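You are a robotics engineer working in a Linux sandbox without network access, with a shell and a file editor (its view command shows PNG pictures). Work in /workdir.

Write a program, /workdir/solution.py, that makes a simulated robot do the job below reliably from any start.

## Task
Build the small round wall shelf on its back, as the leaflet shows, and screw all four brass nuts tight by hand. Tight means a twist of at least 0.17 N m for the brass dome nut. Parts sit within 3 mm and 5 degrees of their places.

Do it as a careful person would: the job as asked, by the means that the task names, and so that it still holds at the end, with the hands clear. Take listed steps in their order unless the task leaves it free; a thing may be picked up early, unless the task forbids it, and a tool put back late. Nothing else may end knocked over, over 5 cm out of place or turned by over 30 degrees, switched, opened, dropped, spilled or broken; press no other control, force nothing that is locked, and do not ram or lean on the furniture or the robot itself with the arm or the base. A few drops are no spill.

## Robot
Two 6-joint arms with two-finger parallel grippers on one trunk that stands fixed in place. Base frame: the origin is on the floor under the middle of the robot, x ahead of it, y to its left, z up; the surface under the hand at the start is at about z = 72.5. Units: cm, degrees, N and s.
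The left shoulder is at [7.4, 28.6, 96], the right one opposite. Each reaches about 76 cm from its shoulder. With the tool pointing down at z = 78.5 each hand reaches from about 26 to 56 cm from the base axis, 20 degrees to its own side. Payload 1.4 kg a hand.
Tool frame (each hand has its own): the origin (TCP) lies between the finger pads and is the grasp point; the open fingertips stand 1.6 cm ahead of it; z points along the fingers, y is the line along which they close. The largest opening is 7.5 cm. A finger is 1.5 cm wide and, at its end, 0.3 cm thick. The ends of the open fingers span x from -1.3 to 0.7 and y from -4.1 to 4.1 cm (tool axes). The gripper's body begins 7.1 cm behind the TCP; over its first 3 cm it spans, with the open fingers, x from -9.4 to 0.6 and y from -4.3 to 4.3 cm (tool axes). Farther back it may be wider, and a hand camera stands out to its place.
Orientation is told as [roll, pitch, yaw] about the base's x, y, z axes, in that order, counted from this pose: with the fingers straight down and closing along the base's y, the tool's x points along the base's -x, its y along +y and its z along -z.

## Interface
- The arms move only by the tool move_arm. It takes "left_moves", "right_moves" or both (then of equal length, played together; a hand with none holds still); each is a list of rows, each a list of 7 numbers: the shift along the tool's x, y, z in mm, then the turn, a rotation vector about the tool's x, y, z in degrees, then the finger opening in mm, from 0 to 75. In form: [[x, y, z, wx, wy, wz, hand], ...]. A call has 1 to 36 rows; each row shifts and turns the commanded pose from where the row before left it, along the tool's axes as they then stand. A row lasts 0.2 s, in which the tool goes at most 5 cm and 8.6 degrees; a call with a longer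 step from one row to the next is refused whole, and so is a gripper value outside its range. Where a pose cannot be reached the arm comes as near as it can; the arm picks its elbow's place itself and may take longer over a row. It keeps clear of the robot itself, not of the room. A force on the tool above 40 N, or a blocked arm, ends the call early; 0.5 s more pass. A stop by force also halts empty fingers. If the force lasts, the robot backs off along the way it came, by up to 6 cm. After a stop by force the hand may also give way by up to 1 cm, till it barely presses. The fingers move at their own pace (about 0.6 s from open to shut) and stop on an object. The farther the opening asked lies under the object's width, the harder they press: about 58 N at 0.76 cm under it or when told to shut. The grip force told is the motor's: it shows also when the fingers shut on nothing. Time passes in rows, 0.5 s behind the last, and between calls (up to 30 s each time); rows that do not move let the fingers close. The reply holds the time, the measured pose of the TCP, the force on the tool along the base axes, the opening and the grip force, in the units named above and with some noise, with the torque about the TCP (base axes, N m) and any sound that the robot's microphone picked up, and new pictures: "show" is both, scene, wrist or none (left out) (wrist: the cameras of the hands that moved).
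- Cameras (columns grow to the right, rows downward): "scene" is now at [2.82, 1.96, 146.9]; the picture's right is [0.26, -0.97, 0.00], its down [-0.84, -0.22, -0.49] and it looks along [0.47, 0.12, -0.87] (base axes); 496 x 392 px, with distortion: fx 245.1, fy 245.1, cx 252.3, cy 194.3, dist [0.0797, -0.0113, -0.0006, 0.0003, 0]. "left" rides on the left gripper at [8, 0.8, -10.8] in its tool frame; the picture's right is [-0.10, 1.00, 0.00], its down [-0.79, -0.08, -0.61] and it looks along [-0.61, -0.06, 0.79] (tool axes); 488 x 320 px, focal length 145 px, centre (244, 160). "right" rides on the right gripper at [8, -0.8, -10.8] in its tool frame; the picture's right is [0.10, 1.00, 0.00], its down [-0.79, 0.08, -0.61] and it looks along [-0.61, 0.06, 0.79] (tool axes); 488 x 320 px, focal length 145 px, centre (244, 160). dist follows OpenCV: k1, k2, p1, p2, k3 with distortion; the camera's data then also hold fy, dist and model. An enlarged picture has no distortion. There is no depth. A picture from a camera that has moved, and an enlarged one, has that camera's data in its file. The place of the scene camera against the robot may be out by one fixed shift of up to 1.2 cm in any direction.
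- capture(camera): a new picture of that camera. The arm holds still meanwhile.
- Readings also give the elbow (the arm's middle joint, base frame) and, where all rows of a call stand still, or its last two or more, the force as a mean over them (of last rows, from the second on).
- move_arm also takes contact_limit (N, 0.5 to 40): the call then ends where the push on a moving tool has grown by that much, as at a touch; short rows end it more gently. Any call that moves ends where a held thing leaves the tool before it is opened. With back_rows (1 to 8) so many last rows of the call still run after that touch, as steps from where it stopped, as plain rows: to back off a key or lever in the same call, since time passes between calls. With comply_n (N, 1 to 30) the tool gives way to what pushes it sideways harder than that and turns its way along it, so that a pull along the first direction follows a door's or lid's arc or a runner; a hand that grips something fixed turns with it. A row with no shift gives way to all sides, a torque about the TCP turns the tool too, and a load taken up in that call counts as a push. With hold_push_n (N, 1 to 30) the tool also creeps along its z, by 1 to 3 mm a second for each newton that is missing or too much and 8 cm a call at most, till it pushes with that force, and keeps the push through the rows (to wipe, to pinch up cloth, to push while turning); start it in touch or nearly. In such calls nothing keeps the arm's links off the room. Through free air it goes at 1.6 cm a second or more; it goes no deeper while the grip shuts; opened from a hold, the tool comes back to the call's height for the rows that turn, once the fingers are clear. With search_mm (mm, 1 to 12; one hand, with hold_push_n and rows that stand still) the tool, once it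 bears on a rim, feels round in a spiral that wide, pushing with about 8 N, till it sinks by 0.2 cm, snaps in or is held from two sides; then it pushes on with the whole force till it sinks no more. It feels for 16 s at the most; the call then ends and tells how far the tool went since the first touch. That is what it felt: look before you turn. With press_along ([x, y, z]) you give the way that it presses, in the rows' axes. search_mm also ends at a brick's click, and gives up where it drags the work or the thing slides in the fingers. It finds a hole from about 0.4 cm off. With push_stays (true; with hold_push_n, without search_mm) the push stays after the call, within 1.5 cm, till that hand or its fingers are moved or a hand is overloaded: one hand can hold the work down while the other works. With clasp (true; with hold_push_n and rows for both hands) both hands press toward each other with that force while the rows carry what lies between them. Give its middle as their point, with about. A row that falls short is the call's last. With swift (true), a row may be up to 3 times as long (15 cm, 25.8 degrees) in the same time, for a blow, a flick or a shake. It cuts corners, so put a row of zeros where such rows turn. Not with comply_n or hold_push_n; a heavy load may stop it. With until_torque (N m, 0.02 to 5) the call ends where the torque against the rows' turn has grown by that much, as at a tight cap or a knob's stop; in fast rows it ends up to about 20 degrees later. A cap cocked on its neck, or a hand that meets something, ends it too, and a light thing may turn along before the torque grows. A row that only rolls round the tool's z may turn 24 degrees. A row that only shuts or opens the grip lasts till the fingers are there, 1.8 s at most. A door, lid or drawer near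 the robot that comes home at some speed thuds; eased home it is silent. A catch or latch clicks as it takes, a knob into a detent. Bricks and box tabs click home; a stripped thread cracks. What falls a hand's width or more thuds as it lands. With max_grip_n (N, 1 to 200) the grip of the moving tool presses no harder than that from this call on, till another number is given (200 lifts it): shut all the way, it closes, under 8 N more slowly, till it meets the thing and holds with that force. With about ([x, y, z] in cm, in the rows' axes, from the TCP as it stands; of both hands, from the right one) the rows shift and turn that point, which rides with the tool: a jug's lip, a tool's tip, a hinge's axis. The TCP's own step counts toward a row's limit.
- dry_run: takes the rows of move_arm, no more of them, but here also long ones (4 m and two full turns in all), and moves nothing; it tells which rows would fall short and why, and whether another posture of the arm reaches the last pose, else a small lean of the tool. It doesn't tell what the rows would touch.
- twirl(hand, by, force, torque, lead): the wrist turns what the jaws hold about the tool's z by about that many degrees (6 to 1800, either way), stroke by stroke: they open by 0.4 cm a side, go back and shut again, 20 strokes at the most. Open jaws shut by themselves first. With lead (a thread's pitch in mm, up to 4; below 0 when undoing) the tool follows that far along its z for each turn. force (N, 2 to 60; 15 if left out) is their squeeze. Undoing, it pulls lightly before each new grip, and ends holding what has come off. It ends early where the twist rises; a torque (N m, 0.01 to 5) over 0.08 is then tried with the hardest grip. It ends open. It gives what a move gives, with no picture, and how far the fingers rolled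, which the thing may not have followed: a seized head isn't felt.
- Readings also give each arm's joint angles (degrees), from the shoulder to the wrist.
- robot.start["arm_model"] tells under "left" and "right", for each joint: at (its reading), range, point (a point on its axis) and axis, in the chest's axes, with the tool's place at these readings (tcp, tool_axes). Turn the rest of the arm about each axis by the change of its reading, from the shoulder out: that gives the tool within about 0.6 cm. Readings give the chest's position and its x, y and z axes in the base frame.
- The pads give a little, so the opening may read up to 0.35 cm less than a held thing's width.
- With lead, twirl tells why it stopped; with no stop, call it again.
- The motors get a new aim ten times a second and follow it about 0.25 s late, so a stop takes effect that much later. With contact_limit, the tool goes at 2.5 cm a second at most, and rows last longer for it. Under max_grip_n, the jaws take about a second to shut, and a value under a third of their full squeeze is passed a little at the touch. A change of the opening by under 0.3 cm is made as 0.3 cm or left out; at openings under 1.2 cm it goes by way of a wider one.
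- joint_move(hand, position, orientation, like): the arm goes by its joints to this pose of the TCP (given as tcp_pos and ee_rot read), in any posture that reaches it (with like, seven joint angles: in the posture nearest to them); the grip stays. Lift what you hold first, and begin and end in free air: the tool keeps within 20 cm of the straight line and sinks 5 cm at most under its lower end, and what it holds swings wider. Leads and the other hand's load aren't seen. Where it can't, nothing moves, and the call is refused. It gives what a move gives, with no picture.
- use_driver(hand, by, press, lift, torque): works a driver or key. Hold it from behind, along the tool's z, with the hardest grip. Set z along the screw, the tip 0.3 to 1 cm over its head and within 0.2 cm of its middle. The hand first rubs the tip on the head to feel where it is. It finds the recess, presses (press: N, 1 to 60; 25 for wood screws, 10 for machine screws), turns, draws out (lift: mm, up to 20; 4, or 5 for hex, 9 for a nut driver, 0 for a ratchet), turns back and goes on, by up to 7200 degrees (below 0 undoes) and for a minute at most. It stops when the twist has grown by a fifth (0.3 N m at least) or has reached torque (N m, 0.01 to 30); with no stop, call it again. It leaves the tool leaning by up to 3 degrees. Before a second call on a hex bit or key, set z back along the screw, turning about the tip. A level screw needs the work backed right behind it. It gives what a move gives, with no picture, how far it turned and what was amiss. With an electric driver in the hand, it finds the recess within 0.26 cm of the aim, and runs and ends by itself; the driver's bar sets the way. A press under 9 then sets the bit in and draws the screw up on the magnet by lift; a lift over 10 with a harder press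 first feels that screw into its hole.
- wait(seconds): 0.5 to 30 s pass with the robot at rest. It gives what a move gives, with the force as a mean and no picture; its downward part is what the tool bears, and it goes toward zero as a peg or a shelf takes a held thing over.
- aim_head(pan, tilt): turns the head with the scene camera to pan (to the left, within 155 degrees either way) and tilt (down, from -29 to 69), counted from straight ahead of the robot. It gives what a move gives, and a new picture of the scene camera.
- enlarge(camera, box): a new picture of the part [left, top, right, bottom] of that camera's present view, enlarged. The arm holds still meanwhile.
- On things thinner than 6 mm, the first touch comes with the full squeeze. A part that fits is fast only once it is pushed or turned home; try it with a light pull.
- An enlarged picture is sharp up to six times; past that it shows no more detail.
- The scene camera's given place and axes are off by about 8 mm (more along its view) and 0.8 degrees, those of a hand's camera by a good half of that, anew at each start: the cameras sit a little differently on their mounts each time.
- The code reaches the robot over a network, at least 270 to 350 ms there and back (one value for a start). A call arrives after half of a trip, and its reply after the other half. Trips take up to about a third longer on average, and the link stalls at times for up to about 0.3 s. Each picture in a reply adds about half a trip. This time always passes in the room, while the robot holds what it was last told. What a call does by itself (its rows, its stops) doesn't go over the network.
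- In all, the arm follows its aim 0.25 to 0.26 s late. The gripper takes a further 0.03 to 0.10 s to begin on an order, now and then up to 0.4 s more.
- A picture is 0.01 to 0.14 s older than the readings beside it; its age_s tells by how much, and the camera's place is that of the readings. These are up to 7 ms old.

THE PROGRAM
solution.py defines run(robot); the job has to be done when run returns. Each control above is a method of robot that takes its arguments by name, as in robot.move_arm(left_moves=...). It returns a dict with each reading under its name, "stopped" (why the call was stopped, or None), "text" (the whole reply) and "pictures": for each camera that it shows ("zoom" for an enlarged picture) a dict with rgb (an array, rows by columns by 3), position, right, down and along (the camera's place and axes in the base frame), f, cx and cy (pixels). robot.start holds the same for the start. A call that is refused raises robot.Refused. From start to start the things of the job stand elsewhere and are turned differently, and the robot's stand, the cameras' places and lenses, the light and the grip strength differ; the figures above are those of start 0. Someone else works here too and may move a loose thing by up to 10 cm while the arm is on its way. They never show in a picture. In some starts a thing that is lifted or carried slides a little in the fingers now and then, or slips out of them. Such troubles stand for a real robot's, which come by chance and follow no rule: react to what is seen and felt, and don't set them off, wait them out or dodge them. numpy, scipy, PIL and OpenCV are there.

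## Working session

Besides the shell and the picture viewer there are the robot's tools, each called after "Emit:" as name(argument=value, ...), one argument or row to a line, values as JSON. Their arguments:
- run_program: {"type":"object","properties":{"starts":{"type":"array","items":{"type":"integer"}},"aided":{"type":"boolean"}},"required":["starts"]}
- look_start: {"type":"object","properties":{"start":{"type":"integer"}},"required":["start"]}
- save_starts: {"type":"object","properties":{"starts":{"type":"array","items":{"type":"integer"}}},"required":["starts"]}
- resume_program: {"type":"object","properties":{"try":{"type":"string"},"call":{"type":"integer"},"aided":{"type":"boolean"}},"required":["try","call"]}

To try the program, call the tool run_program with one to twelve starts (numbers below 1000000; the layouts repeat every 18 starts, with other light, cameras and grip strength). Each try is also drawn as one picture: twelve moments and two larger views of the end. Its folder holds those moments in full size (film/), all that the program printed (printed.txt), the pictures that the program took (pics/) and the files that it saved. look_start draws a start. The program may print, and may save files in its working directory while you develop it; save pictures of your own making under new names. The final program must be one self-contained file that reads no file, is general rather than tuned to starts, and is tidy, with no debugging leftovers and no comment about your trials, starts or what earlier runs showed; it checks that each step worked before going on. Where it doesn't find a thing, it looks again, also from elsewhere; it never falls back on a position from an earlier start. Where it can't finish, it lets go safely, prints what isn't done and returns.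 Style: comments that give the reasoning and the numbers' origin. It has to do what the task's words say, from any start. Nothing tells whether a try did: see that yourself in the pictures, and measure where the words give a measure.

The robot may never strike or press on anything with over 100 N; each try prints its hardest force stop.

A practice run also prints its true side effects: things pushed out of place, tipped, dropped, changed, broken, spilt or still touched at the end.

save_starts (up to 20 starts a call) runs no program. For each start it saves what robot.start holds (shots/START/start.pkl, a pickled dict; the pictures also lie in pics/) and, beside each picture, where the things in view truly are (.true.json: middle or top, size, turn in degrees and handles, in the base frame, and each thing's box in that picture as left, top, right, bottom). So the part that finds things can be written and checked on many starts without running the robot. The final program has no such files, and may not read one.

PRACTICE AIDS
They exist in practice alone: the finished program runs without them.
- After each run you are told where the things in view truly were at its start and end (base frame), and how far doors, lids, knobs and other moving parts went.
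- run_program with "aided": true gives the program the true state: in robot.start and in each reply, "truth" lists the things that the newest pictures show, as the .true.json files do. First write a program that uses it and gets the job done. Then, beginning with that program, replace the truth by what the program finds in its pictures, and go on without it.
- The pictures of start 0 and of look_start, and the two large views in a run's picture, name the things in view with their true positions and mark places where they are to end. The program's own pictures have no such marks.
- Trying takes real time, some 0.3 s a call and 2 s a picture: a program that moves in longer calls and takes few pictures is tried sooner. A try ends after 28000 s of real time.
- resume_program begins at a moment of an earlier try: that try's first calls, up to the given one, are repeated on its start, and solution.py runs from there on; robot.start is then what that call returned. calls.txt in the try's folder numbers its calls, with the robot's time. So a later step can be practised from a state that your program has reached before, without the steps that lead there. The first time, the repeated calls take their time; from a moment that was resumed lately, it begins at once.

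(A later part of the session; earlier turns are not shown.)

```bash
cd /workdir; cat src/45_small.py
```

```text
# ---------------------------------------------------------------- picking up spacers and nuts

PARTS_END = -35                 # where along the board the small parts are laid out
LEANS = range(-40, 46, 5)       # beyond these the gripper's body or its camera meets the board
EASY_LEAN = 15                  # puts the wrist above the fingertips, so that a push goes straight down
FINGER_PLAY = 0.55              # between each open finger and a small part
STANDS, LIES = 10, 60           # degrees of tilt up to which a part stands, and from which it lies on its side
RELAY_COST = 30                 # a grip more awkward than this is worse than moving the part first
SMALL_WEIGHT = {"spacer": 0.02, "nut": 0.3}     # N, from their sizes in plastic and brass


def tip_corner(lean):
    """The point of the fingertips' edge, a little inside its lower corner, that is aimed at a part."""
    return np.array([0.08 + lean / 120, 0, FINGERTIP])


def small_grip(part, centre, yaw, lean, depth=None):
    """The hand's pose with the fingertips so far below a small part's centre.

    If no depth is given, they end about 1.5 mm above a standing part's underside.
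    """
    R = hand_axes(yaw, lean)
    return pose(centre - (part.height / 2 - 0.27 if depth is None else depth) * Z - R @ tip_corner(lean), R)


class Grip:
    """A way to hold a small part: the hand's yaw and lean, the width between the fingers, and their depth."""

    def __init__(self, part, yaw, lean, width, depth):
        self.part, self.yaw, self.lean, self.width, self.depth = part, yaw, lean, width, depth
        self.opening = width + 2 * FINGER_PLAY

    @property
    def T(self):
        return small_grip(self.part, self.part.centre, self.yaw, self.lean, self.depth)


class Picker(Cell):
    """Finds the small parts, picks them up and, where that helps, sets them down elsewhere."""

    def room_for(self, arm, T, opening, obstacles):
        """How clear the hand is of the things round it at a pose near the board."""
        points = apply(T, gripper_points(opening, arm.camera.local))
        tips, rest = np.split(points, [TIP_POINTS])
        floors = [box_solid([-200, -200, 0], [200, 200, TABLE_Z]), *self.board.solids()]
        # The fingertips are steered by sight; the rest of the hand sways, and gets more room.
        return min(clearance(tips, obstacles), 15 * clearance(tips, floors),
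                   0.4 * clearance(rest, obstacles), 0.7 * clearance(rest, floors))

    def awkwardness(self, arm, T, sight, opening, obstacles, least_room):
        """A cost for working at a pose near the board, from where the hand's camera has to see a point."""
        room = self.room_for(arm, T, opening, obstacles) if arm.may_reach(T) else 0
        q = arm.solve(T) if room > least_room else None
        if q is None:
            return np.inf
        # Close to the robot, the plate is in the way of the view, and of the hand, which comes down aslant there.
        plate, points = arm.plate(q), apply(T, gripper_points(opening, arm.camera.local))
        room = min(room, *(0.5 * clearance(points + lift * (Z + X / 4), [plate]) for lift in (0, 3, 6, 9)))
        if room <= least_room or hidden(apply(T, arm.camera.local[:3, 3]), sight[None] - 0.7 * X, [plate], [])[0]:
            return np.inf
        return arm.strain([T, shifted(T, 3 * Z)]) + 50 * max(0, least_room + 0.7 - room)

    def grips(self, arm, part, lean_costs):
        """The ways in which an arm can take a part with these leans, each with its cost, best first."""
        outward, axis = arm.bearing(part.centre)[0], part.T[:3, 2]
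        toward, tilt = np.arctan2(axis[1], axis[0]) / DEG, part.tilt()
        across = 2 * part.radius
        if tilt < STANDS:
            ways = [(0, outward + k, across, None) for k in range(-165, 180, 15)]
        elif tilt < LIES:
            # It rests on some edge, so the fingers go only just past its middle. They will turn it square to them.
            ways = [(60 * abs(np.sin(k * DEG)), toward + k, across + 0.7 * abs(np.sin(k * DEG)), 0.2)
                    for k in range(-180, 180, 15)]
        else:
            # By its round side, well past its middle, or else by its ends; flat ends need less depth.
            ends = [(120, NUT_HIGH, 0.45)] if part.kind == "nut" else [(120, SPACER_HIGH, 0.45), (130, SPACER_HIGH, 0)]
            ways = [(cost, toward + k, width, depth) for k in (-90, 0, 90, 180)
                    for cost, width, depth in (ends if k % 180 else [(0, across, 0.45)])]
        options = [(cost + lean_cost + abs(wrapped(yaw - outward)) / 4, Grip(part, yaw, lean, width, depth))
                   for cost, yaw, width, depth in ways for lean, lean_cost in lean_costs.items()]
        obstacles = self.near_obstacles(part)
        return best_first(options, lambda grip: self.awkwardness(
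            arm, grip.T, part.centre, grip.opening, obstacles, 0.2))

    # ---- finding one

    def view_from_above(self, arm, point, again=0):
        """Brings the hand's camera over a point; asked again, from another side."""
        part, obstacles = SmallPart("nut", pose(point)), self.near_obstacles(None)
        outward = arm.bearing(point)[0]
        liked = outward + (0, 45, -45)[again % 3]
        ways = itertools.product(range(-120, 121, 30), range(-15, 46, 15), (5, 9, 15), (0, 5))
        options = [(abs(swing) / 3 + abs(lean - EASY_LEAN) + 6 * lift + 4 * beyond,
                    small_grip(part, part.centre + lift * Z + beyond * X, liked + swing, lean))
                   for swing, lean, lift, beyond in ways]
        _, T = cheapest(options, lambda T: self.awkwardness(arm, T, point - X, 4.0, obstacles, 0.8))
        if T is not None:
            arm.opening = 4.0
            self.travel(arm, arm.solve(T))
        return T is not None

    def failures_at(self, part):
        return sum(np.linalg.norm(point - part.centre) < 2 for point in self.failures)

    def misgivings(self, part):
        """Grows with how unlikely it is that a coloured patch is a part."""
        return 0.4 * self.failures_at(part) + max(0, self.off_board(part.centre)) / 3 + 3 * max(0, 0.75 - part.merit)

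    def searches(self):
        """Looks for the small parts, each time more widely."""
        def head_view(y):
            self.note_loose(self.photo(None, block_points(self.board.T @ pose([0, y, 0]), 19, 15, 1), 0))

        head_view(PARTS_END)
        yield
        for arm in self.arms:
            self.park(arm)
        for y in (-48, 40, 15, -10, PARTS_END):
            head_view(y)
        yield
        for x, y in ((-15, -35), (0, -38), (13, -35), (-15, -18), (0, -20), (13, -18), (-15, 0), (0, 0), (12, 0),
                     (-15, 18), (12, 18)):
            point = apply(self.board.T, [x, y, 0])
            arm = self.nearest_arm(point)
            if self.view_from_above(arm, point):
                picture = self.photo(arm, [point], 11)
                self.look(arm, [picture])
                self.note_loose(picture, point)
                yield

    def nearest_arm(self, point):
        return min(self.arms, key=lambda arm: arm.bearing(point)[1])

    def candidates(self, kind, doubt):
        for _ in self.searches():
            likely = [part for part in self.loose if part.kind == kind and self.misgivings(part) < doubt]
            if likely:
                return likely
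        return []

    def inspect(self, arm, guess, again):
        """Looks at a candidate from close by; returns the part as it lies, or None."""
        if not self.view_from_above(arm, guess.T[:3, 3], again):
            return None
        picture = self.photo(arm, [guess.centre], 7)
        self.look(arm, [picture])
        self.note_loose(picture, guess.centre)
        # Under glare its colour may not stand out, though its outline does.
        guess = next((part for part in self.loose
                      if part.kind == guess.kind and np.linalg.norm(part.centre - guess.centre) < 2), guess)
        part = self.identify(picture, guess)
        if part is not None:
            self.loose = [other for other in self.loose if other is not guess] + [part]
        return part

    # ---- taking it

    def pick(self, arm, grip):
        """Takes a part, looking again on the way down since it may have been moved; returns whether it is held."""
        def seen():
            part.cov = part.cov + sliding(0.03, 1)
            return self.look(arm, [self.photo(arm, [part.centre], 5)], [part])

        part, arm.opening = grip.part, grip.opening
        self.travel(arm, arm.solve(shifted(grip.T, 2.4 * Z)))
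        if not seen():
            return False
        arm.settle(shifted(grip.T, 2.4 * Z), (0.2, 0.2, 0.5, 2, 2, 3), FINGERTIP * Z)
        arm.follow(arm.line(shifted(grip.T, 0.1 * Z), 0.8), free=False)
        held = seen()
        if held:
            arm.settle(grip.T, (0.2, 0.2, 0.11, 2, 2, 4), FINGERTIP * Z)
            held = arm.grip(part, grip.width, SMALL_WEIGHT[part.kind], np.zeros(3))
        if not held:
            arm.let_go(grip.opening)
        else:
            self.loose.remove(part)
            part.local[1, 3] -= (inverse(arm.tool.T) @ pose(part.centre))[1, 3]      # the jaws centre it
            self.look(arm, [self.photo(arm, [part.centre], 5)], [part], widenings=0)
            note('in hand', apply(inverse(arm.tool.T), part.centre), 'height %.2f' % (part.T[2, 3] - BOARD_Z), 'tilt %.1f' % part.tilt())  #D
        arm.lift(2.5)
        return held

    def free_spots(self, part, taker, lean_costs):
        """Clear places on the board from which `taker` could take a part well, with the costs of that."""
        def best_grip(point):
            return next(self.grips(taker, SmallPart(part.kind, pose(point)), lean_costs), (np.inf,))[0]

        obstacles, spots = self.near_obstacles(part), []
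        for x, y in itertools.product(np.arange(-14.5, 15, 2.4), np.arange(-44, -10, 2.4)):
            point = apply(self.board.T, [x, y, 0])
            room = min(clearance(point[None] + 0.5 * Z, obstacles),
                       np.linalg.norm((point - self.hoop.T[:3, 3])[:2]) - RING_OUTER)
            if room > 2.4:      # an arm works best about 38 cm from its shoulder, and away from the plate
                spots.append((abs(taker.bearing(point)[1] - 38) - 2 * min(room, 5) + max(0, 27 - point[0]), point))
        spots.sort(key=lambda spot: spot[0])
        return list(itertools.islice(best_first(spots[:24], best_grip), 8))

    def set_down_pose(self, arm, grip, point):
        """The cost of setting a part down at a point as upright as may be, and the hand's axes placed at that point.

        A part let go within 40 degrees of upright falls on to its base, as it is wider than high.
        """
        part, obstacles, options = grip.part, self.near_obstacles(grip.part) + self.beyond_board(), []
        local = inverse(grip.T) @ part.T
        outward = arm.bearing(point)[0]
        for lean in LEANS:
            tilt = part.tilt(hand_axes(0, lean) @ local[:3, 2])
            if part.tilt() > STANDS or lean == grip.lean:
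                cost = tilt + 3 * max(0, tilt - 35)
                options += [(cost + abs(swing) / 4, pose(point, hand_axes(outward + swing, lean)))
                            for swing in range(-105, 106, 15)]
        return cheapest(options, lambda T: self.awkwardness(
            arm, self.lowered(arm, part.shape, local, T), point, grip.opening, obstacles, 0.7))

    @staticmethod
    def lowered(arm, shape, local, T):
        """The hand's pose, turned as T, that has a held part over T's place and just on the board."""
        part = apply(local, shape.edges[:, 0]) @ T[:3, :3].T
        fingers = gripper_points(2.0, arm.camera.local)[:TIP_POINTS] @ T[:3, :3].T
        lowest = min(part[:, 2].min(), fingers[:, 2].min() - 0.1)
        return shifted(T, -np.r_[part.mean(0)[:2], lowest])

    def relay(self, arm, part, taker, lean_costs):
        """Moves a part to where `taker` can take it with one of the given leans; returns whether it did.

        A part that does not stand, or can be taken only awkwardly, is first stood up well within this arm's reach.
        """
        def best_spot(grip):
            return cheapest(spots, lambda point: self.set_down_pose(arm, grip, point)[0])

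        # For standing a part up, the side from which it is taken matters as well as the lean.
        stands = part.tilt() < STANDS
        grips = [way for lean in LEANS for way in itertools.islice(
            self.grips(arm, part, {lean: abs(lean - EASY_LEAN) / 2}), 1 if stands else 3)]
        for purpose in [(taker, lean_costs)] * int(stands) + [(arm, {EASY_LEAN: 0})]:
            spots = self.free_spots(part, *purpose)
            cost, grip = cheapest(sorted(grips, key=lambda way: way[0])[:16], lambda grip: best_spot(grip)[0])
            if grip is not None:
                break
        else:
            return False
        _, T = self.set_down_pose(arm, grip, best_spot(grip)[1])
        note('relay', arm.side, 'yaw %.0f lean %d cost %.0f' % (grip.yaw, grip.lean, cost), 'to', T[:3, 3], T[:3, 2], 'set-down %.0f' % self.set_down_pose(arm, grip, T[:3, 3])[0], 'room %.2f' % self.room_for(arm, self.lowered(arm, part.shape, inverse(grip.T) @ part.T, T), grip.opening, self.near_obstacles(part)), arm.solve(self.lowered(arm, part.shape, inverse(grip.T) @ part.T, T)), 'pick', part.centre, 'room %.2f' % self.room_for(arm, grip.T, grip.opening, self.near_obstacles(part)), arm.solve(grip.T), 'spots', [round(c) for c, _ in spots])  #D
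        if not self.pick(arm, grip):
            return False
        self.travel(arm, arm.solve(shifted(self.lowered(arm, part.shape, part.local, T), 2.4 * Z)))
        self.look(arm, [self.photo(arm, [T[:3, 3]], 9)], [part])
        arm.follow(arm.line(self.lowered(arm, part.shape, part.local, T), 0.6), free=False)
        arm.let_go(grip.opening)
        arm.lift(3)
        self.loose.append(SmallPart(part.kind, pose(T[:3, 3])))
        return True

    def fetch(self, arm, kind, lean_costs):
        """Ends with a part upright in this arm's fingers, at one of the given leans; returns the grip."""
        def direct(part):
            return next(self.grips(arm, part, lean_costs if part.tilt() < STANDS else {}), (np.inf, None))

        def effort(option):
            part, cost = option
            distance = self.nearest_arm(part.centre).bearing(part.centre)[1]
            return 60 * self.misgivings(part) + min(cost, limit + distance / 10)

        limit, doubt = RELAY_COST, 1
        for _ in range(14):
            options = [(part, direct(part)[0]) for part in self.candidates(kind, doubt)]
            if not options:
                if doubt > 1:
                    break
                doubt = 3       # once the whole search has shown nothing likely, the unlikely is tried too
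                continue
            guess, cost = min(options, key=effort)
            failed = self.failures_at(guess)
            hand = arm if cost < limit and failed % 3 < 2 else self.nearest_arm(guess.centre)
            self.failures.append(guess.centre)      # till it is shown otherwise
            part = self.inspect(hand, guess, failed)
            if part is None:
                continue
            cost, grip = direct(part) if hand is arm else (np.inf, None)
            if grip is not None:
                note('direct', arm.side, 'yaw %.0f lean %d cost %.0f' % (grip.yaw, grip.lean, cost), part.centre, 'room %.2f' % self.room_for(arm, grip.T, grip.opening, self.near_obstacles(part)), arm.solve(grip.T))  #D
                if self.pick(arm, grip):
                    self.failures.pop()
                    return grip
            else:
                stood = part.tilt() < STANDS
                if self.relay(hand, part, arm, lean_costs):
                    self.failures.pop()
                    limit += 2 * RELAY_COST * stood     # it now lies as well as it can
        raise Trouble(f"no {kind} could be picked up")
```

```bash
cd /workdir; cat src/30_arm.py; cat dev/harness.py dev/s1.py dev/build.py
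```

```text
# ---------------------------------------------------------------- the arms
# Each joint is a spring between its command and its reading, with dry friction. All
# figures are per joint, shoulder to wrist, from watching the joints follow commands.

STIFFNESS = np.array([80, 80, 80, 5.2, 5.2, 5.2]) * DEG     # N m a degree
DEAD_BAND = np.array([0.4, 1.5, 0.95, 0.75, 0.65, 0.68])    # degrees that a moving joint trails
PULSE_FLOOR = np.array([0.9, 2.9, 1.85, 1.25, 1.1, 1.2])    # a one-row pulse under this moves nothing
PULSE_GAIN = np.array([0.4, 0.9, 0.9, 0.4, 0.4, 0.4])       # degrees moved for each degree beyond it
ELBOW_STRAIGHT = 13.8
# The robot's guard against meeting itself keeps a hand's camera 7 cm from the arm's middle line,
# and takes the gripper for a quarter wider than it is. Commands lead the joints, so more room is left.
GUARD_RADIUS, GUARD_WIDTH, GUARD_ROOM = 7.6, np.array([1, 1.26, 1]), 0.7
WRIST, WRIST_REACH = np.array([-4.4, 0, -20]), 59   # the wrist in the tool's frame, and a bound on its reach
SHOULDER, ELBOW, NOD = np.eye(6)[1:4]   # a degree of the joints that lower the arm, fold it and tip the hand
PAD_GIVE = 0.4                      # the opening reads up to 0.35 cm less than the width held
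ROW_SHIFT, ROW_TURN = 4.8, 8.3      # just under the limits for a row
# A seven-pointed star for the wrist: 3 degrees push about 1 N sideways, too little to shift the work.
WIGGLE = [3 * np.array([0, 0, 0, np.cos(a), np.sin(a), np.sin(3 * a) / 2]) for a in np.arange(7) * 6 * np.pi / 7]


def joint_turns(axes, degrees):
    return Rotation.from_rotvec(axes * (degrees * DEG)[:, None]).as_matrix()


class Arm:
    """One arm: its kinematics, what the pictures taught about its errors, and its moves."""

    JOINTS = [0, 1, 3, 4, 5, 6]     # the readings list a seventh joint, which is locked

    def __init__(self, robot, side):
        self.robot, self.side = robot, side
        start = robot.start
        model, chest = start["arm_model"][side], np.array(start["chest position"])
        self.at, self.limits = np.array(model["at"])[self.JOINTS], np.array(model["range"])[self.JOINTS]
        self.pivots = np.array(model["point"])[self.JOINTS] + chest
        self.axes = unit(np.array(model["axis"])[self.JOINTS])
        self.home = pose(model["tcp"] + chest, Rotation.from_matrix(np.transpose(model["tool_axes"])).as_matrix())
        self.opening, self.held, self.held_width, self.taken_from = 7.5, None, 0.0, None
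        self.load = None                                # (weight in N, its middle in the tool's frame)
        self.bias = np.zeros(6)                         # the middle of each dead band, as found
        self.band, self.floor = DEAD_BAND.copy(), PULSE_FLOOR.copy()
        self.q = self.command = self.at
        self.adrift = True                              # whether `command` may differ from the robot's
        self.stopped = ""                               # why the last call was stopped
        count = self.error_terms(self.at).shape[1]
        self.error, self.error_cov = np.zeros(count), np.eye(count)
        self.tool = Frame(self.home)
        self.read(start)
        self.view = start["pictures"][side]
        mount = inverse(self.read_pose(start)) @ camera_pose(self.view)
        self.camera = Frame(mount, spread(0.45, 0.6), self.tool)
        self.guarded = gripper_points(5.0, mount) * GUARD_WIDTH

    # ---- kinematics

    def chain(self, q):
        """The tool's pose at these joint readings, with a point on each joint's axis and the axis."""
        R, shift, points, axes = np.eye(3), np.zeros(3), [], []
        for point, axis, step in zip(self.pivots, self.axes, joint_turns(self.axes, q - self.at)):
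            points.append(R @ point + shift)
            axes.append(R @ axis)
            R, shift = R @ step, shift + R @ (point - step @ point)
        return pose(shift, R) @ self.home, np.array(points), np.array(axes)

    def jacobian(self, q, at=None):
        """The twist at a point (the TCP if none is given) for a degree of each joint."""
        T, points, axes = self.chain(q)
        return np.r_[np.cross(axes, (T[:3, 3] if at is None else at) - points).T, axes.T] * DEG

    def load_torque(self, q):
        if self.load is None:
            return np.zeros(6)
        weight, middle = self.load
        return self.jacobian(q, apply(self.chain(q)[0], middle))[2] / DEG / 100 * weight

    def error_terms(self, q):
        """The ways in which the true tool may differ from the read one, each scaled to its usual size."""
        T, points, axes = self.chain(q)
        J, R = self.jacobian(q), T[:3, :3]
        # Masses (kg) of elbow, wrist and hand, and how many joints carry each.
        masses = ((points[2], 1.0, 2), (points[3], 1.0, 3), (apply(T, [-4, 0, -10]), 0.8, 6))
        torque = self.load_torque(q) + sum(
            0.1 * mass * np.cross(axes, at - points)[:, 2] * (np.arange(6) < joints) for at, mass, joints in masses)
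        base = np.block([[np.eye(3), np.cross(np.eye(3), T[:3, 3] - points[0]).T * DEG], [0 * R, np.eye(3) * DEG]])
        return np.hstack([
            J * 0.12,                                               # what holds only near this posture
            J * 1.5,                                                # zero errors
            J * torque * [0, 0.15, 0.3, 0.8, 0.8, 0.5],             # sag
            J * np.sin(q * DEG) * 0.8, J * np.cos(q * DEG) * 0.8,   # errors that vary round the turn
            np.block([[R * 0.25, 0 * R], [0 * R, R * 0.6 * DEG]]),  # the gripper's seat
            base * [0.9, 0.9, 0.5, 0.6, 0.6, 0.8]])                 # the arm's stand, as the head sees it

    def predict(self, q):
        """Where the tool truly is at these readings, as far as is known."""
        return twisted(self.chain(q)[0], self.error_terms(q) @ self.error)

    def may_reach(self, T):
        return np.linalg.norm(apply(T, WRIST) - self.pivots[1]) < WRIST_REACH

    def guard_room(self, q):
        """How far the guard is from stopping the hand at the plate, or its camera at the upper arm or its post."""
        T, points, _ = self.chain(q)
        to_camera = apply(T, self.camera.local[:3, 3]) - points[1]
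        to_arm = min(np.linalg.norm(to_camera - link * np.clip(to_camera @ link / (link @ link), 0, 1))
                     for link in (points[2] - points[1], -7 * Z))
        return min(to_arm - GUARD_RADIUS, clearance(apply(T, self.guarded), [PLATE]))

    def plate(self, q):
        """Where the plate is among the things that the pictures place, going by the arm's error in a posture."""
        return placed(PLATE, pose(self.error_terms(q)[:3] @ self.error))

    def unfolded(self, q, room):
        """A posture with the elbow opened as far as it takes to leave the guard so much room."""
        while q[2] > 90 and self.guard_room(q) < room:
            q = q - ELBOW
        return q

    def solve(self, T, seed=None):
        """The readings that put the tool at T, or None if it cannot get there with some room to spare."""
        if not self.may_reach(T):
            return None
        if seed is None:
            to_goal = apply(T, WRIST) - self.pivots[0]
            seed = np.array([np.arctan2(to_goal[1], to_goal[0]) / DEG * self.axes[0, 2], 30, 75, 55, 90, 0])
        low, high = self.limits[:, 0] + 3, self.limits[:, 1] - 3
        low[2] = ELBOW_STRAIGHT + 12
        q, scale = np.clip(seed, low, high), np.array([1, 1, 1, 20, 20, 20])
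        for count in range(21):
            if count % 4 == 0:
                offset = self.error_terms(q) @ self.error
            miss = twist_between(twisted(self.chain(q)[0], offset), T) * scale
            if np.linalg.norm(miss) < 0.01 and count % 4 == 0:
                return q if self.guard_room(q) > GUARD_ROOM else None
            J = self.jacobian(q) * scale[:, None]
            step = np.linalg.solve(J.T @ J + 2e-5 * np.eye(6), J.T @ miss)
            q = np.clip(q + step / max(1, abs(step).max() / 20), low, high)
        return None

    # ---- readings

    def read_pose(self, reply):
        R = Rotation.from_euler("xyz", reply[self.side + "_ee_rot"], degrees=True).as_matrix()
        return pose(reply[self.side + "_tcp_pos"], R @ FINGERS_DOWN)

    def read(self, reply):
        # The angles come in tenths of a degree; the pose, in tenths of a millimetre, sharpens them.
        q = np.array(reply[self.side + "_joint angles"])[self.JOINTS]
        scale = 1 / np.array([0.012, 0.012, 0.012, 0.04 * DEG, 0.04 * DEG, 0.04 * DEG])
        miss = twist_between(self.chain(q)[0], self.read_pose(reply))
        q = q + np.linalg.lstsq(np.r_[self.jacobian(q) * scale[:, None], np.eye(6) / 0.04],
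                                np.r_[miss * scale, np.zeros(6)], rcond=None)[0]
        # What was learnt about this one posture fades as the joints move on.
        moved = np.linalg.norm(q - self.q)
        keep = np.ones(len(self.error))
        keep[:6] = np.exp(-moved / 30 - 0.04 * min(moved / 0.1, 1))
        self.error = self.error * keep
        self.error_cov = self.error_cov * np.outer(keep, keep) + np.diag(1 - keep ** 2)
        self.q, self.width = q, reply[self.side + "_width"]
        self.moment = np.array(reply[self.side + "_moment"])
        self.update_tool()

    def update_tool(self):
        terms = self.error_terms(self.q)
        self.tool.local = self.predict(self.q)
        self.tool.cov = terms @ self.error_cov @ terms.T

    def doubt(self, factor):
        self.error_cov = self.error_cov * factor

    def learn(self):
        """Takes a fit of the tool's frame into the error model (a Kalman update)."""
        terms = self.error_terms(self.q)
        expected = terms @ self.error_cov @ terms.T
        gain = self.error_cov @ terms.T @ np.linalg.inv(expected)
        self.error = self.error + gain @ (twist_between(self.chain(self.q)[0], self.tool.local) - terms @ self.error)
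        self.error_cov = sound(self.error_cov - gain @ (expected - self.tool.cov) @ gain.T)

    def bearing(self, point):
        """The direction from the shoulder to a point, in degrees, and how far it is on the level."""
        x, y, _ = point - self.pivots[0]
        return np.arctan2(y, x) / DEG, np.hypot(x, y)

    def strain(self, poses):
        """A cost for working at these poses, from how near the joints come to their ends."""
        q, cost = None, 0
        for T in poses:
            q = self.solve(T, q)
            if q is None:
                return np.inf
            room = np.minimum(q - self.limits[:, 0], self.limits[:, 1] - q)
            cost = max(cost, max(0, 55 - q[2], q[2] - 140) + 2 * (14 - room).clip(0).sum())
        return cost

    def solids(self):
        """The arm's links and gripper, a little oversize."""
        _, points, _ = self.chain(self.q)
        joints = [*points[1:4], apply(self.tool.T, [-4.4, 0, -12])]
        solids = [placed(solid, self.tool.T) for solid in gripper_solids(self.width)]
        for a, b in zip(joints, joints[1:]):
            along = unit(b - a)
            across = unit(np.cross(along, [0.1, 1, 0.1]))
            box = box_solid([-5, -5, -5], [5, 5, np.linalg.norm(b - a) + 3])
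            solids.append(placed(box, pose(a, np.transpose([np.cross(across, along), across, along]))))
        return solids

    def points(self, width=None):
        """Points over the hand and what it holds, in the tool's frame."""
        points = gripper_points(self.width if width is None else width, self.camera.local)
        if self.held is not None:
            points = np.r_[points, apply(self.held.local, self.held.shape.edges[::9, 0])]
        return points

    # ---- moves

    def resting(self, q):
        """The command under which the joints rest at q in the middle of their dead bands."""
        return q + self.bias + self.load_torque(q) / STIFFNESS

    def play(self, commands, **options):
        """Sends joint commands as rows, one each or more for a long step; returns whether all of them ran."""
        rows, T, stride = [], self.chain(self.command)[0], 3 if options.get("swift") else 1
        for command in commands:
            command = np.clip(command, self.limits[:, 0] + 0.3, self.limits[:, 1] - 0.3)
            step = twist_between(T, self.chain(command)[0])
            length = max(np.linalg.norm(step[:3]) / ROW_SHIFT, np.linalg.norm(step[3:]) / DEG / ROW_TURN)
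            count = 1 + int(1.02 * length / stride)
            for between in np.linspace(self.command, command, count + 1)[1:]:
                following = self.chain(between)[0]
                local = inverse(T) @ following
                rows.append(np.r_[local[:3, 3] * 10, turn_vector(local[:3, :3]) / DEG, self.opening * 10].tolist())
                T = following
            self.command = command
        for first in range(0, len(rows), 36):
            reply = self.robot.move_arm(**{self.side + "_moves": rows[first:first + 36]}, **options)
            self.read(reply)
            self.stopped = reply["stopped"] or ""
            done = not self.stopped and "out of reach" not in reply["text"]
            if not done:
                note('STOPPED', reply["stopped"], [l for l in reply["text"].splitlines() if 'reach' in l], self.q)  #D
                # The robot now commands about the pose that it reads.
                self.command, self.adrift = self.q, True
            if self.held is not None and self.width < self.held_width / 2:
                self.held.attach(None, spread(0.1, 1))
                self.load = self.held = None
                raise Dropped("a part slipped out of the fingers")
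            if not done:
                return False
        return True

    def jump(self, q):
        """Goes to a posture through free air. The goal is absolute, so the command is known afterwards."""
        T = self.chain(q)[0]
        angles = Rotation.from_matrix(T[:3, :3] @ FINGERS_DOWN).as_euler("xyz", degrees=True)
        reply = self.robot.joint_move(hand=self.side, position=T[:3, 3].tolist(), orientation=angles.tolist(),
                                      like=np.insert(q, 2, 0).tolist())
        self.command, self.bias, self.adrift = q, np.zeros(6), False
        self.read(reply)

    def follow(self, path, free=True, push=0.0, wiggle=False, **options):
        """Runs through postures, one a row, leading each joint by its friction, and comes to rest.

        In `free` air, whatever a joint falls short by is taken into its bias.
        On the way the big joints `push` down with so many newtons. A `wiggle` goes on a while at the end.
        """
        path = np.array([self.q, *path])
        ahead = path[np.minimum(np.arange(1, len(path)) + 1, len(path) - 1)] - path[:-1]
        way = np.where(abs(ahead) > 0.01, np.sign(ahead), 0) * (np.ptp(path, axis=0) > 0.15)
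        lead = -push * self.jacobian(self.q)[2] / DEG / 100 / STIFFNESS * [1, 1, 1, 0, 0, 0]
        commands = [self.resting(q) + self.band * w + lead for q, w in zip(path[1:], way)]
        if wiggle:
            commands = [command + WIGGLE[row // 2 % 7]
                        for row, command in enumerate(commands + commands[-1:] * 14)] + commands[-1:]
        done = self.play(commands + commands[-1:] * 3 + [self.resting(path[-1])], **options)
        dlog(self, path, way[-1], commands[-1], free)  #D
        if done and free:
            short = np.clip(path[-1] - self.q, -1.5, 1.5)
            self.bias += 0.55 * short
            self.band = np.clip(self.band + 0.12 * short * way[-1], 0.6 * DEAD_BAND, 1.8 * DEAD_BAND)
        return done

    def ramp(self, start, end, speed=3.0):
        """Postures from one to another, about `speed` cm or twice as many degrees a row, easing in at the end."""
        step = twist_between(self.chain(start)[0], self.chain(end)[0])
        length = max(np.linalg.norm(step[:3]), np.linalg.norm(step[3:]) / DEG / 2, abs(end - start).max() / 2)
        count = int(length / speed) + 2
        shares = np.r_[np.arange(1, count - 1), count - 1.3, count - 1] / (count - 1)
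        return [start + share * (end - start) for share in shares]

    def line(self, T, speed=1.5, start=None):
        """Postures along a straight line of the tool to T, as far as it is in reach."""
        start = q = self.q if start is None else start
        begin, path = self.predict(q), []
        step = twist_between(begin, T)
        count = 1 + int(max(np.linalg.norm(step[:3]), np.linalg.norm(step[3:]) / DEG / 2) / speed)
        for k in range(1, count + 1):
            q = self.solve(twisted(begin, step * k / count), q)
            if q is None:
                break
            path.append(q)
        return path or [start]

    def rise(self, q, height, speed=2.0):
        """Postures that take the hand straight up till all of it is above a height; out of reach, on an arc."""
        points = self.points()
        T = self.predict(q)
        lack = height - apply(T, points)[:, 2].min()
        path = [q] + (self.line(shifted(T, lack * Z), speed, q) if lack > 0.3 else [])
        while apply(self.predict(path[-1]), points)[:, 2].min() < height - 0.4 and len(path) < 25:
            path.append(self.unfolded(path[-1] - 2 * SHOULDER, GUARD_ROOM))
        return path

    def pulse(self, step):
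        """Moves joints by fractions of a degree: a command held would stick, then slip too far."""
        before, way = self.q, np.sign(step) * (abs(step) > 0.035)
        kick = way * (self.floor + abs(step) / PULSE_GAIN)
        self.play([self.resting(before), self.resting(before) + kick, self.resting(before + step * abs(way))])
        moved = (self.q - before) * way
        lack = np.where(moved > 0.05, (abs(step) - moved) / PULSE_GAIN, 0.25 + abs(step)).clip(-1, 1)
        self.bias += 0.45 * lack * way
        self.floor = np.clip(self.floor + 0.2 * lack * abs(way), 0.6 * PULSE_FLOOR, 1.8 * PULSE_FLOOR)

    def miss(self, T, at, gap=None):
        """The twist that a point of the tool lacks to be at T, and how the joints change it.

        With a `gap`, the tool is to stand that far above T, on the arc along which the
        shoulder alone will lower it.
        """
        here = apply(self.tool.T, at)
        miss, J = np.r_[apply(T, at) - here, twist_between(self.tool.T, T)[3:]], self.jacobian(self.q, here)
        if gap is not None:
            along_arc = np.eye(6) - np.outer(J[:, 1] / J[2, 1] * [1, 1, 0, 1, 1, 1], np.eye(6)[2])
            miss, J = along_arc @ miss + gap * np.eye(6)[2], along_arc @ J
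        return miss, J

    def settle(self, T, tolerance, at=np.zeros(3), gap=None, tries=7):
        """Steers by the readings till the tool is at T within a tolerance (three shifts, three turns).

        The wrist moves finely and the big joints in jumps, so as few of those as will do are used.
        """
        scale = 1 / (np.array(tolerance) * [1, 1, 1, DEG, DEG, DEG])
        for attempt in range(tries + 1):
            miss, J = self.miss(T, at, gap)
            miss, J = miss * scale, J * scale[:, None]
            note('   settle', miss / scale / [1, 1, 1, DEG, DEG, DEG])  #D
            if abs(miss).max() < 1 or attempt == tries:
                return abs(miss).max()
            for joints in ([3, 4, 5], [2, 3, 4, 5], [0, 2, 3, 4, 5], range(6)):
                step, part = np.zeros(6), J[:, joints]
                step[joints] = np.linalg.solve(part.T @ part + 0.02 * np.eye(len(joints)), part.T @ miss)
                if abs(miss - J @ step).max() < 0.75:
                    break
            before = self.q  #D
            if abs(step).max() > 1.3:
                self.follow(self.ramp(self.q, self.q + step / max(1, abs(step).max() / 12)))
            else:
                self.pulse(step)
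            note('      step', step, 'got', self.q - before)  #D

    def grip(self, part, width, weight, middle):
        """Shuts the fingers on a part that is so wide; returns whether they found it."""
        self.set_opening(0, 5)
        note('width', self.width)  #D
        if abs(self.width - width) > PAD_GIVE:
            return False
        self.taken_from = part.T
        part.attach(self.tool, spread([0.15, 0.15, 0.15], [1, 1, 1]))
        self.held, self.held_width, self.load = part, self.width, (weight, apply(part.local, middle))
        return True

    def let_go(self, opening):
        """Takes the strain off the joints, so that the hand does not spring away, and opens."""
        if self.held is not None:
            self.held.attach(None, spread(0.1, 1))
        self.load = self.held = None
        if abs(self.command - self.resting(self.q)).max() > 0.8:
            self.play([self.resting(self.q)] * 2)
        self.set_opening(opening)

    def lift(self, height, speed=1.5):
        self.follow(self.rise(self.q, apply(self.tool.T, self.points())[:, 2].min() + height, speed))

    def set_opening(self, opening, rows=2):
        self.opening = opening
        self.play([self.command] * rows)


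# ======== DEV HARNESS
import pickle as _pk, time as _time, io as _io, os as _os, traceback as _tb, base64 as _b64, zlib as _zl
np.set_printoptions(precision=2, suppress=True, linewidth=200)
class _P(_pk.Pickler):
    def persistent_id(s, o):
        if isinstance(o, _Robot): return 'robot'
        if isinstance(o, type) and globals().get(o.__name__) is o and o.__module__ == Frame.__module__: return 'class:' + o.__name__
    def reducer_override(s, o):
        if type(o).__module__ == Frame.__module__ and not isinstance(o, type) and hasattr(o, '__dict__') and not callable(o):
            d = dict(o.__dict__)
            if isinstance(o, Picture): d['image'] = cv2.imencode('.png', o.image.astype(np.uint8))[1]
            return object.__new__, (type(o),), d
        return NotImplemented
class _U(_pk.Unpickler):
    robot = None
    def persistent_load(s, k): return s.robot if k == 'robot' else globals()[k[6:]]
def _dumps(o):
    b = _io.BytesIO(); _P(b, 4).dump(o); return b.getvalue()
def _loads(b, robot=None):
    u = _U(_io.BytesIO(b)); u.robot = robot; return u.load()
def _thaw(p):
    if p.image.ndim < 3: p.image = cv2.imdecode(p.image, 1).astype(np.float32)
    return p
def _overlay(pictures, bodies, others, before=None):
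    ims = []
    for p in pictures:
        im = cv2.resize(p.image.astype(np.uint8)[..., ::-1], None, fx=2, fy=2, interpolation=cv2.INTER_CUBIC)
        for o in outlines([p], bodies, others):
            _, px, n = o.place(); off, st = p.nearest_edges(px, n, 2)
            for u, d, s in zip(px, off, st):
                cv2.circle(im, (int(round((u[0] * 2 + .5) * 4)), int(round((u[1] * 2 + .5) * 4))), 4, (0, 255, 0) if abs(d) < 1 and s > 3.5 else (0, 0, 255), -1, cv2.LINE_AA, 2)
        ims.append(np.pad(im, ((0, 784 - im.shape[0]), (0, 0), (0, 0))))
    return np.hstack(ims)
class _Robot:
    def __init__(s, r, calls=0):
        s.r = r; s.start = r.start; s.Refused = r.Refused; s.calls = calls; s.t = r.start.get('t', 0); s.truth = r.start.get('truth'); s.log = open('calls.log', 'a'); s.last = r.start
    def __getattr__(s, k):
        f = getattr(s.r, k)
        def g(**a):
            if _time.time() - _T0 > _CAP: raise RuntimeError('dev time cap')
            s.calls += 1; r = f(**a); s.t = r.get('t', s.t)
            if 't' in r: s.last = r
            if r.get('truth'): s.truth = r['truth']
            s.log.write('#%d %s %s\n%s\n' % (s.calls, k, {x: (len(v) if 'moves' in x else v) for x, v in a.items()}, r['text'])); s.log.flush()
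            return r
        return g
_T0 = _time.time(); _R = None; _nfit = [0]; _fit = fit; _SAVE = True
def note(*a):
    with open('notes.txt', 'a') as f: print('[%d %.0fs %.0f]' % (_R.calls, _R.t, _time.time() - _T0) if _R else '', *a, file=f)
def fit(pictures, bodies, free, others=(), coarse=True):
    if not _SAVE: return _fit(pictures, bodies, free, others, coarse)
    _nfit[0] += 1; name = 'fit%04d_%03d' % (_R.calls if _R else 0, _nfit[0])
    open(name + '.pkl', 'wb').write(_dumps((pictures, bodies, free, list(others), coarse)))
    before = [f.local for f in free]; t = _time.process_time()
    r = _fit(pictures, bodies, free, others, coarse)
    note(name, '%.1fs' % (_time.process_time() - t), ' '.join('%.2f/%d' % r[b] for b in bodies if r[b][1]), '|', *[twist_between(b, f.local) / [1, 1, 1, DEG, DEG, DEG] for b, f in zip(before, free)][:3])
    cv2.imwrite(name + '.jpg', _overlay(pictures, bodies, others), [1, 85])
    return r
_photo = Cell.photo
def _photo2(self, *a, **k):
    p = _photo(self, *a, **k); open('pic%04d.pkl' % _R.calls, 'wb').write(_dumps(p)); return p
Cell.photo = _photo2
def dlog(a, path, way, cmd, free):
    if _R: _pk.dump((a.side, path[0], path[-1], way, cmd, a.q, a.load_torque(a.q), a.load, free, path[max(0, len(path) - 5)]), open('follow.pkl', 'ab'))
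def checkpoint(job, name):
    open('ck%04d.pkl' % _R.calls, 'wb').write(_dumps((job, _R.calls))); note('CHECKPOINT', name)
def truth(word):
    t = _R.truth or []
    return [(x['centre'], x['yaw'], x['tilt']) for x in (t['things'] if isinstance(t, dict) else t) if word in x['name']]
def nut_truth(sp):
    p = sp.nut_at(0)[:3, 3]; t = sorted(truth('nut'), key=lambda x: np.linalg.norm(np.array(x[0]) - p)) if _R else []
    return 'TRUE yaw %s z %s tilt %s hoop %s' % (t[0][1], t[0][0][2], t[0][2], [x[1] for x in truth('hoop')]) if t else ''
_CK = None; _run = run; _CAP = 9000
def run(robot):
    global _R
    _R = _Robot(robot); job = None
    if _CK:
        def dist(c): return sum(abs(a.q - np.array(robot.start[a.side + '_joint angles'])[a.JOINTS]).sum() for a in c[0].arms)
        job, _R.calls = min((_loads(open(f, 'rb').read(), _R) for f in _CK), key=dist); note('RESUMED %.2f' % dist((job, 0)))
        if 'upgrade' in globals(): upgrade(job)
    try: dev_run(_R, job)
    except Exception: print(_tb.format_exc()); note(_tb.format_exc())
def upgrade(j):
    for a in j.arms: a.stopped = ''
    if not hasattr(j, 'nuts'): j.nuts = {r: s.nut for r, s in getattr(j, 'spanners', {}).items()}
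    if not hasattr(j, 'unchecked'): j.unchecked = []
    if not hasattr(j, 'rods'): j.rods = dict(zip(RODS, j.things[1:5]))
    j.mishaps = Trouble, ValueError, getattr(j.robot, 'Refused', Trouble)
def dev_run(robot, j):
    if j is None: return _run(robot)
    left = j.build()
    j.clear_hands(); print('LEFT', left)
"""build.py [script.py [checkpoint.pkl]] : dev build;  build.py final : the clean program"""
import sys,glob,base64,zlib,re
src=''.join(open(f).read() for f in sorted(glob.glob('/workdir/src/*.py')))
if sys.argv[1]=='final':
    src=''.join(l for l in src.splitlines(True) if not l.rstrip().endswith('#D'))
else:
    src+=open('/workdir/dev/harness.py').read()+open(sys.argv[1]).read()
    if len(sys.argv)>2: src+='\n_CK=%r\n'%['/workdir/'+f for f in sys.argv[2:]]
compile(src,'solution.py','exec');open('/workdir/solution.py','w').write(src)
```

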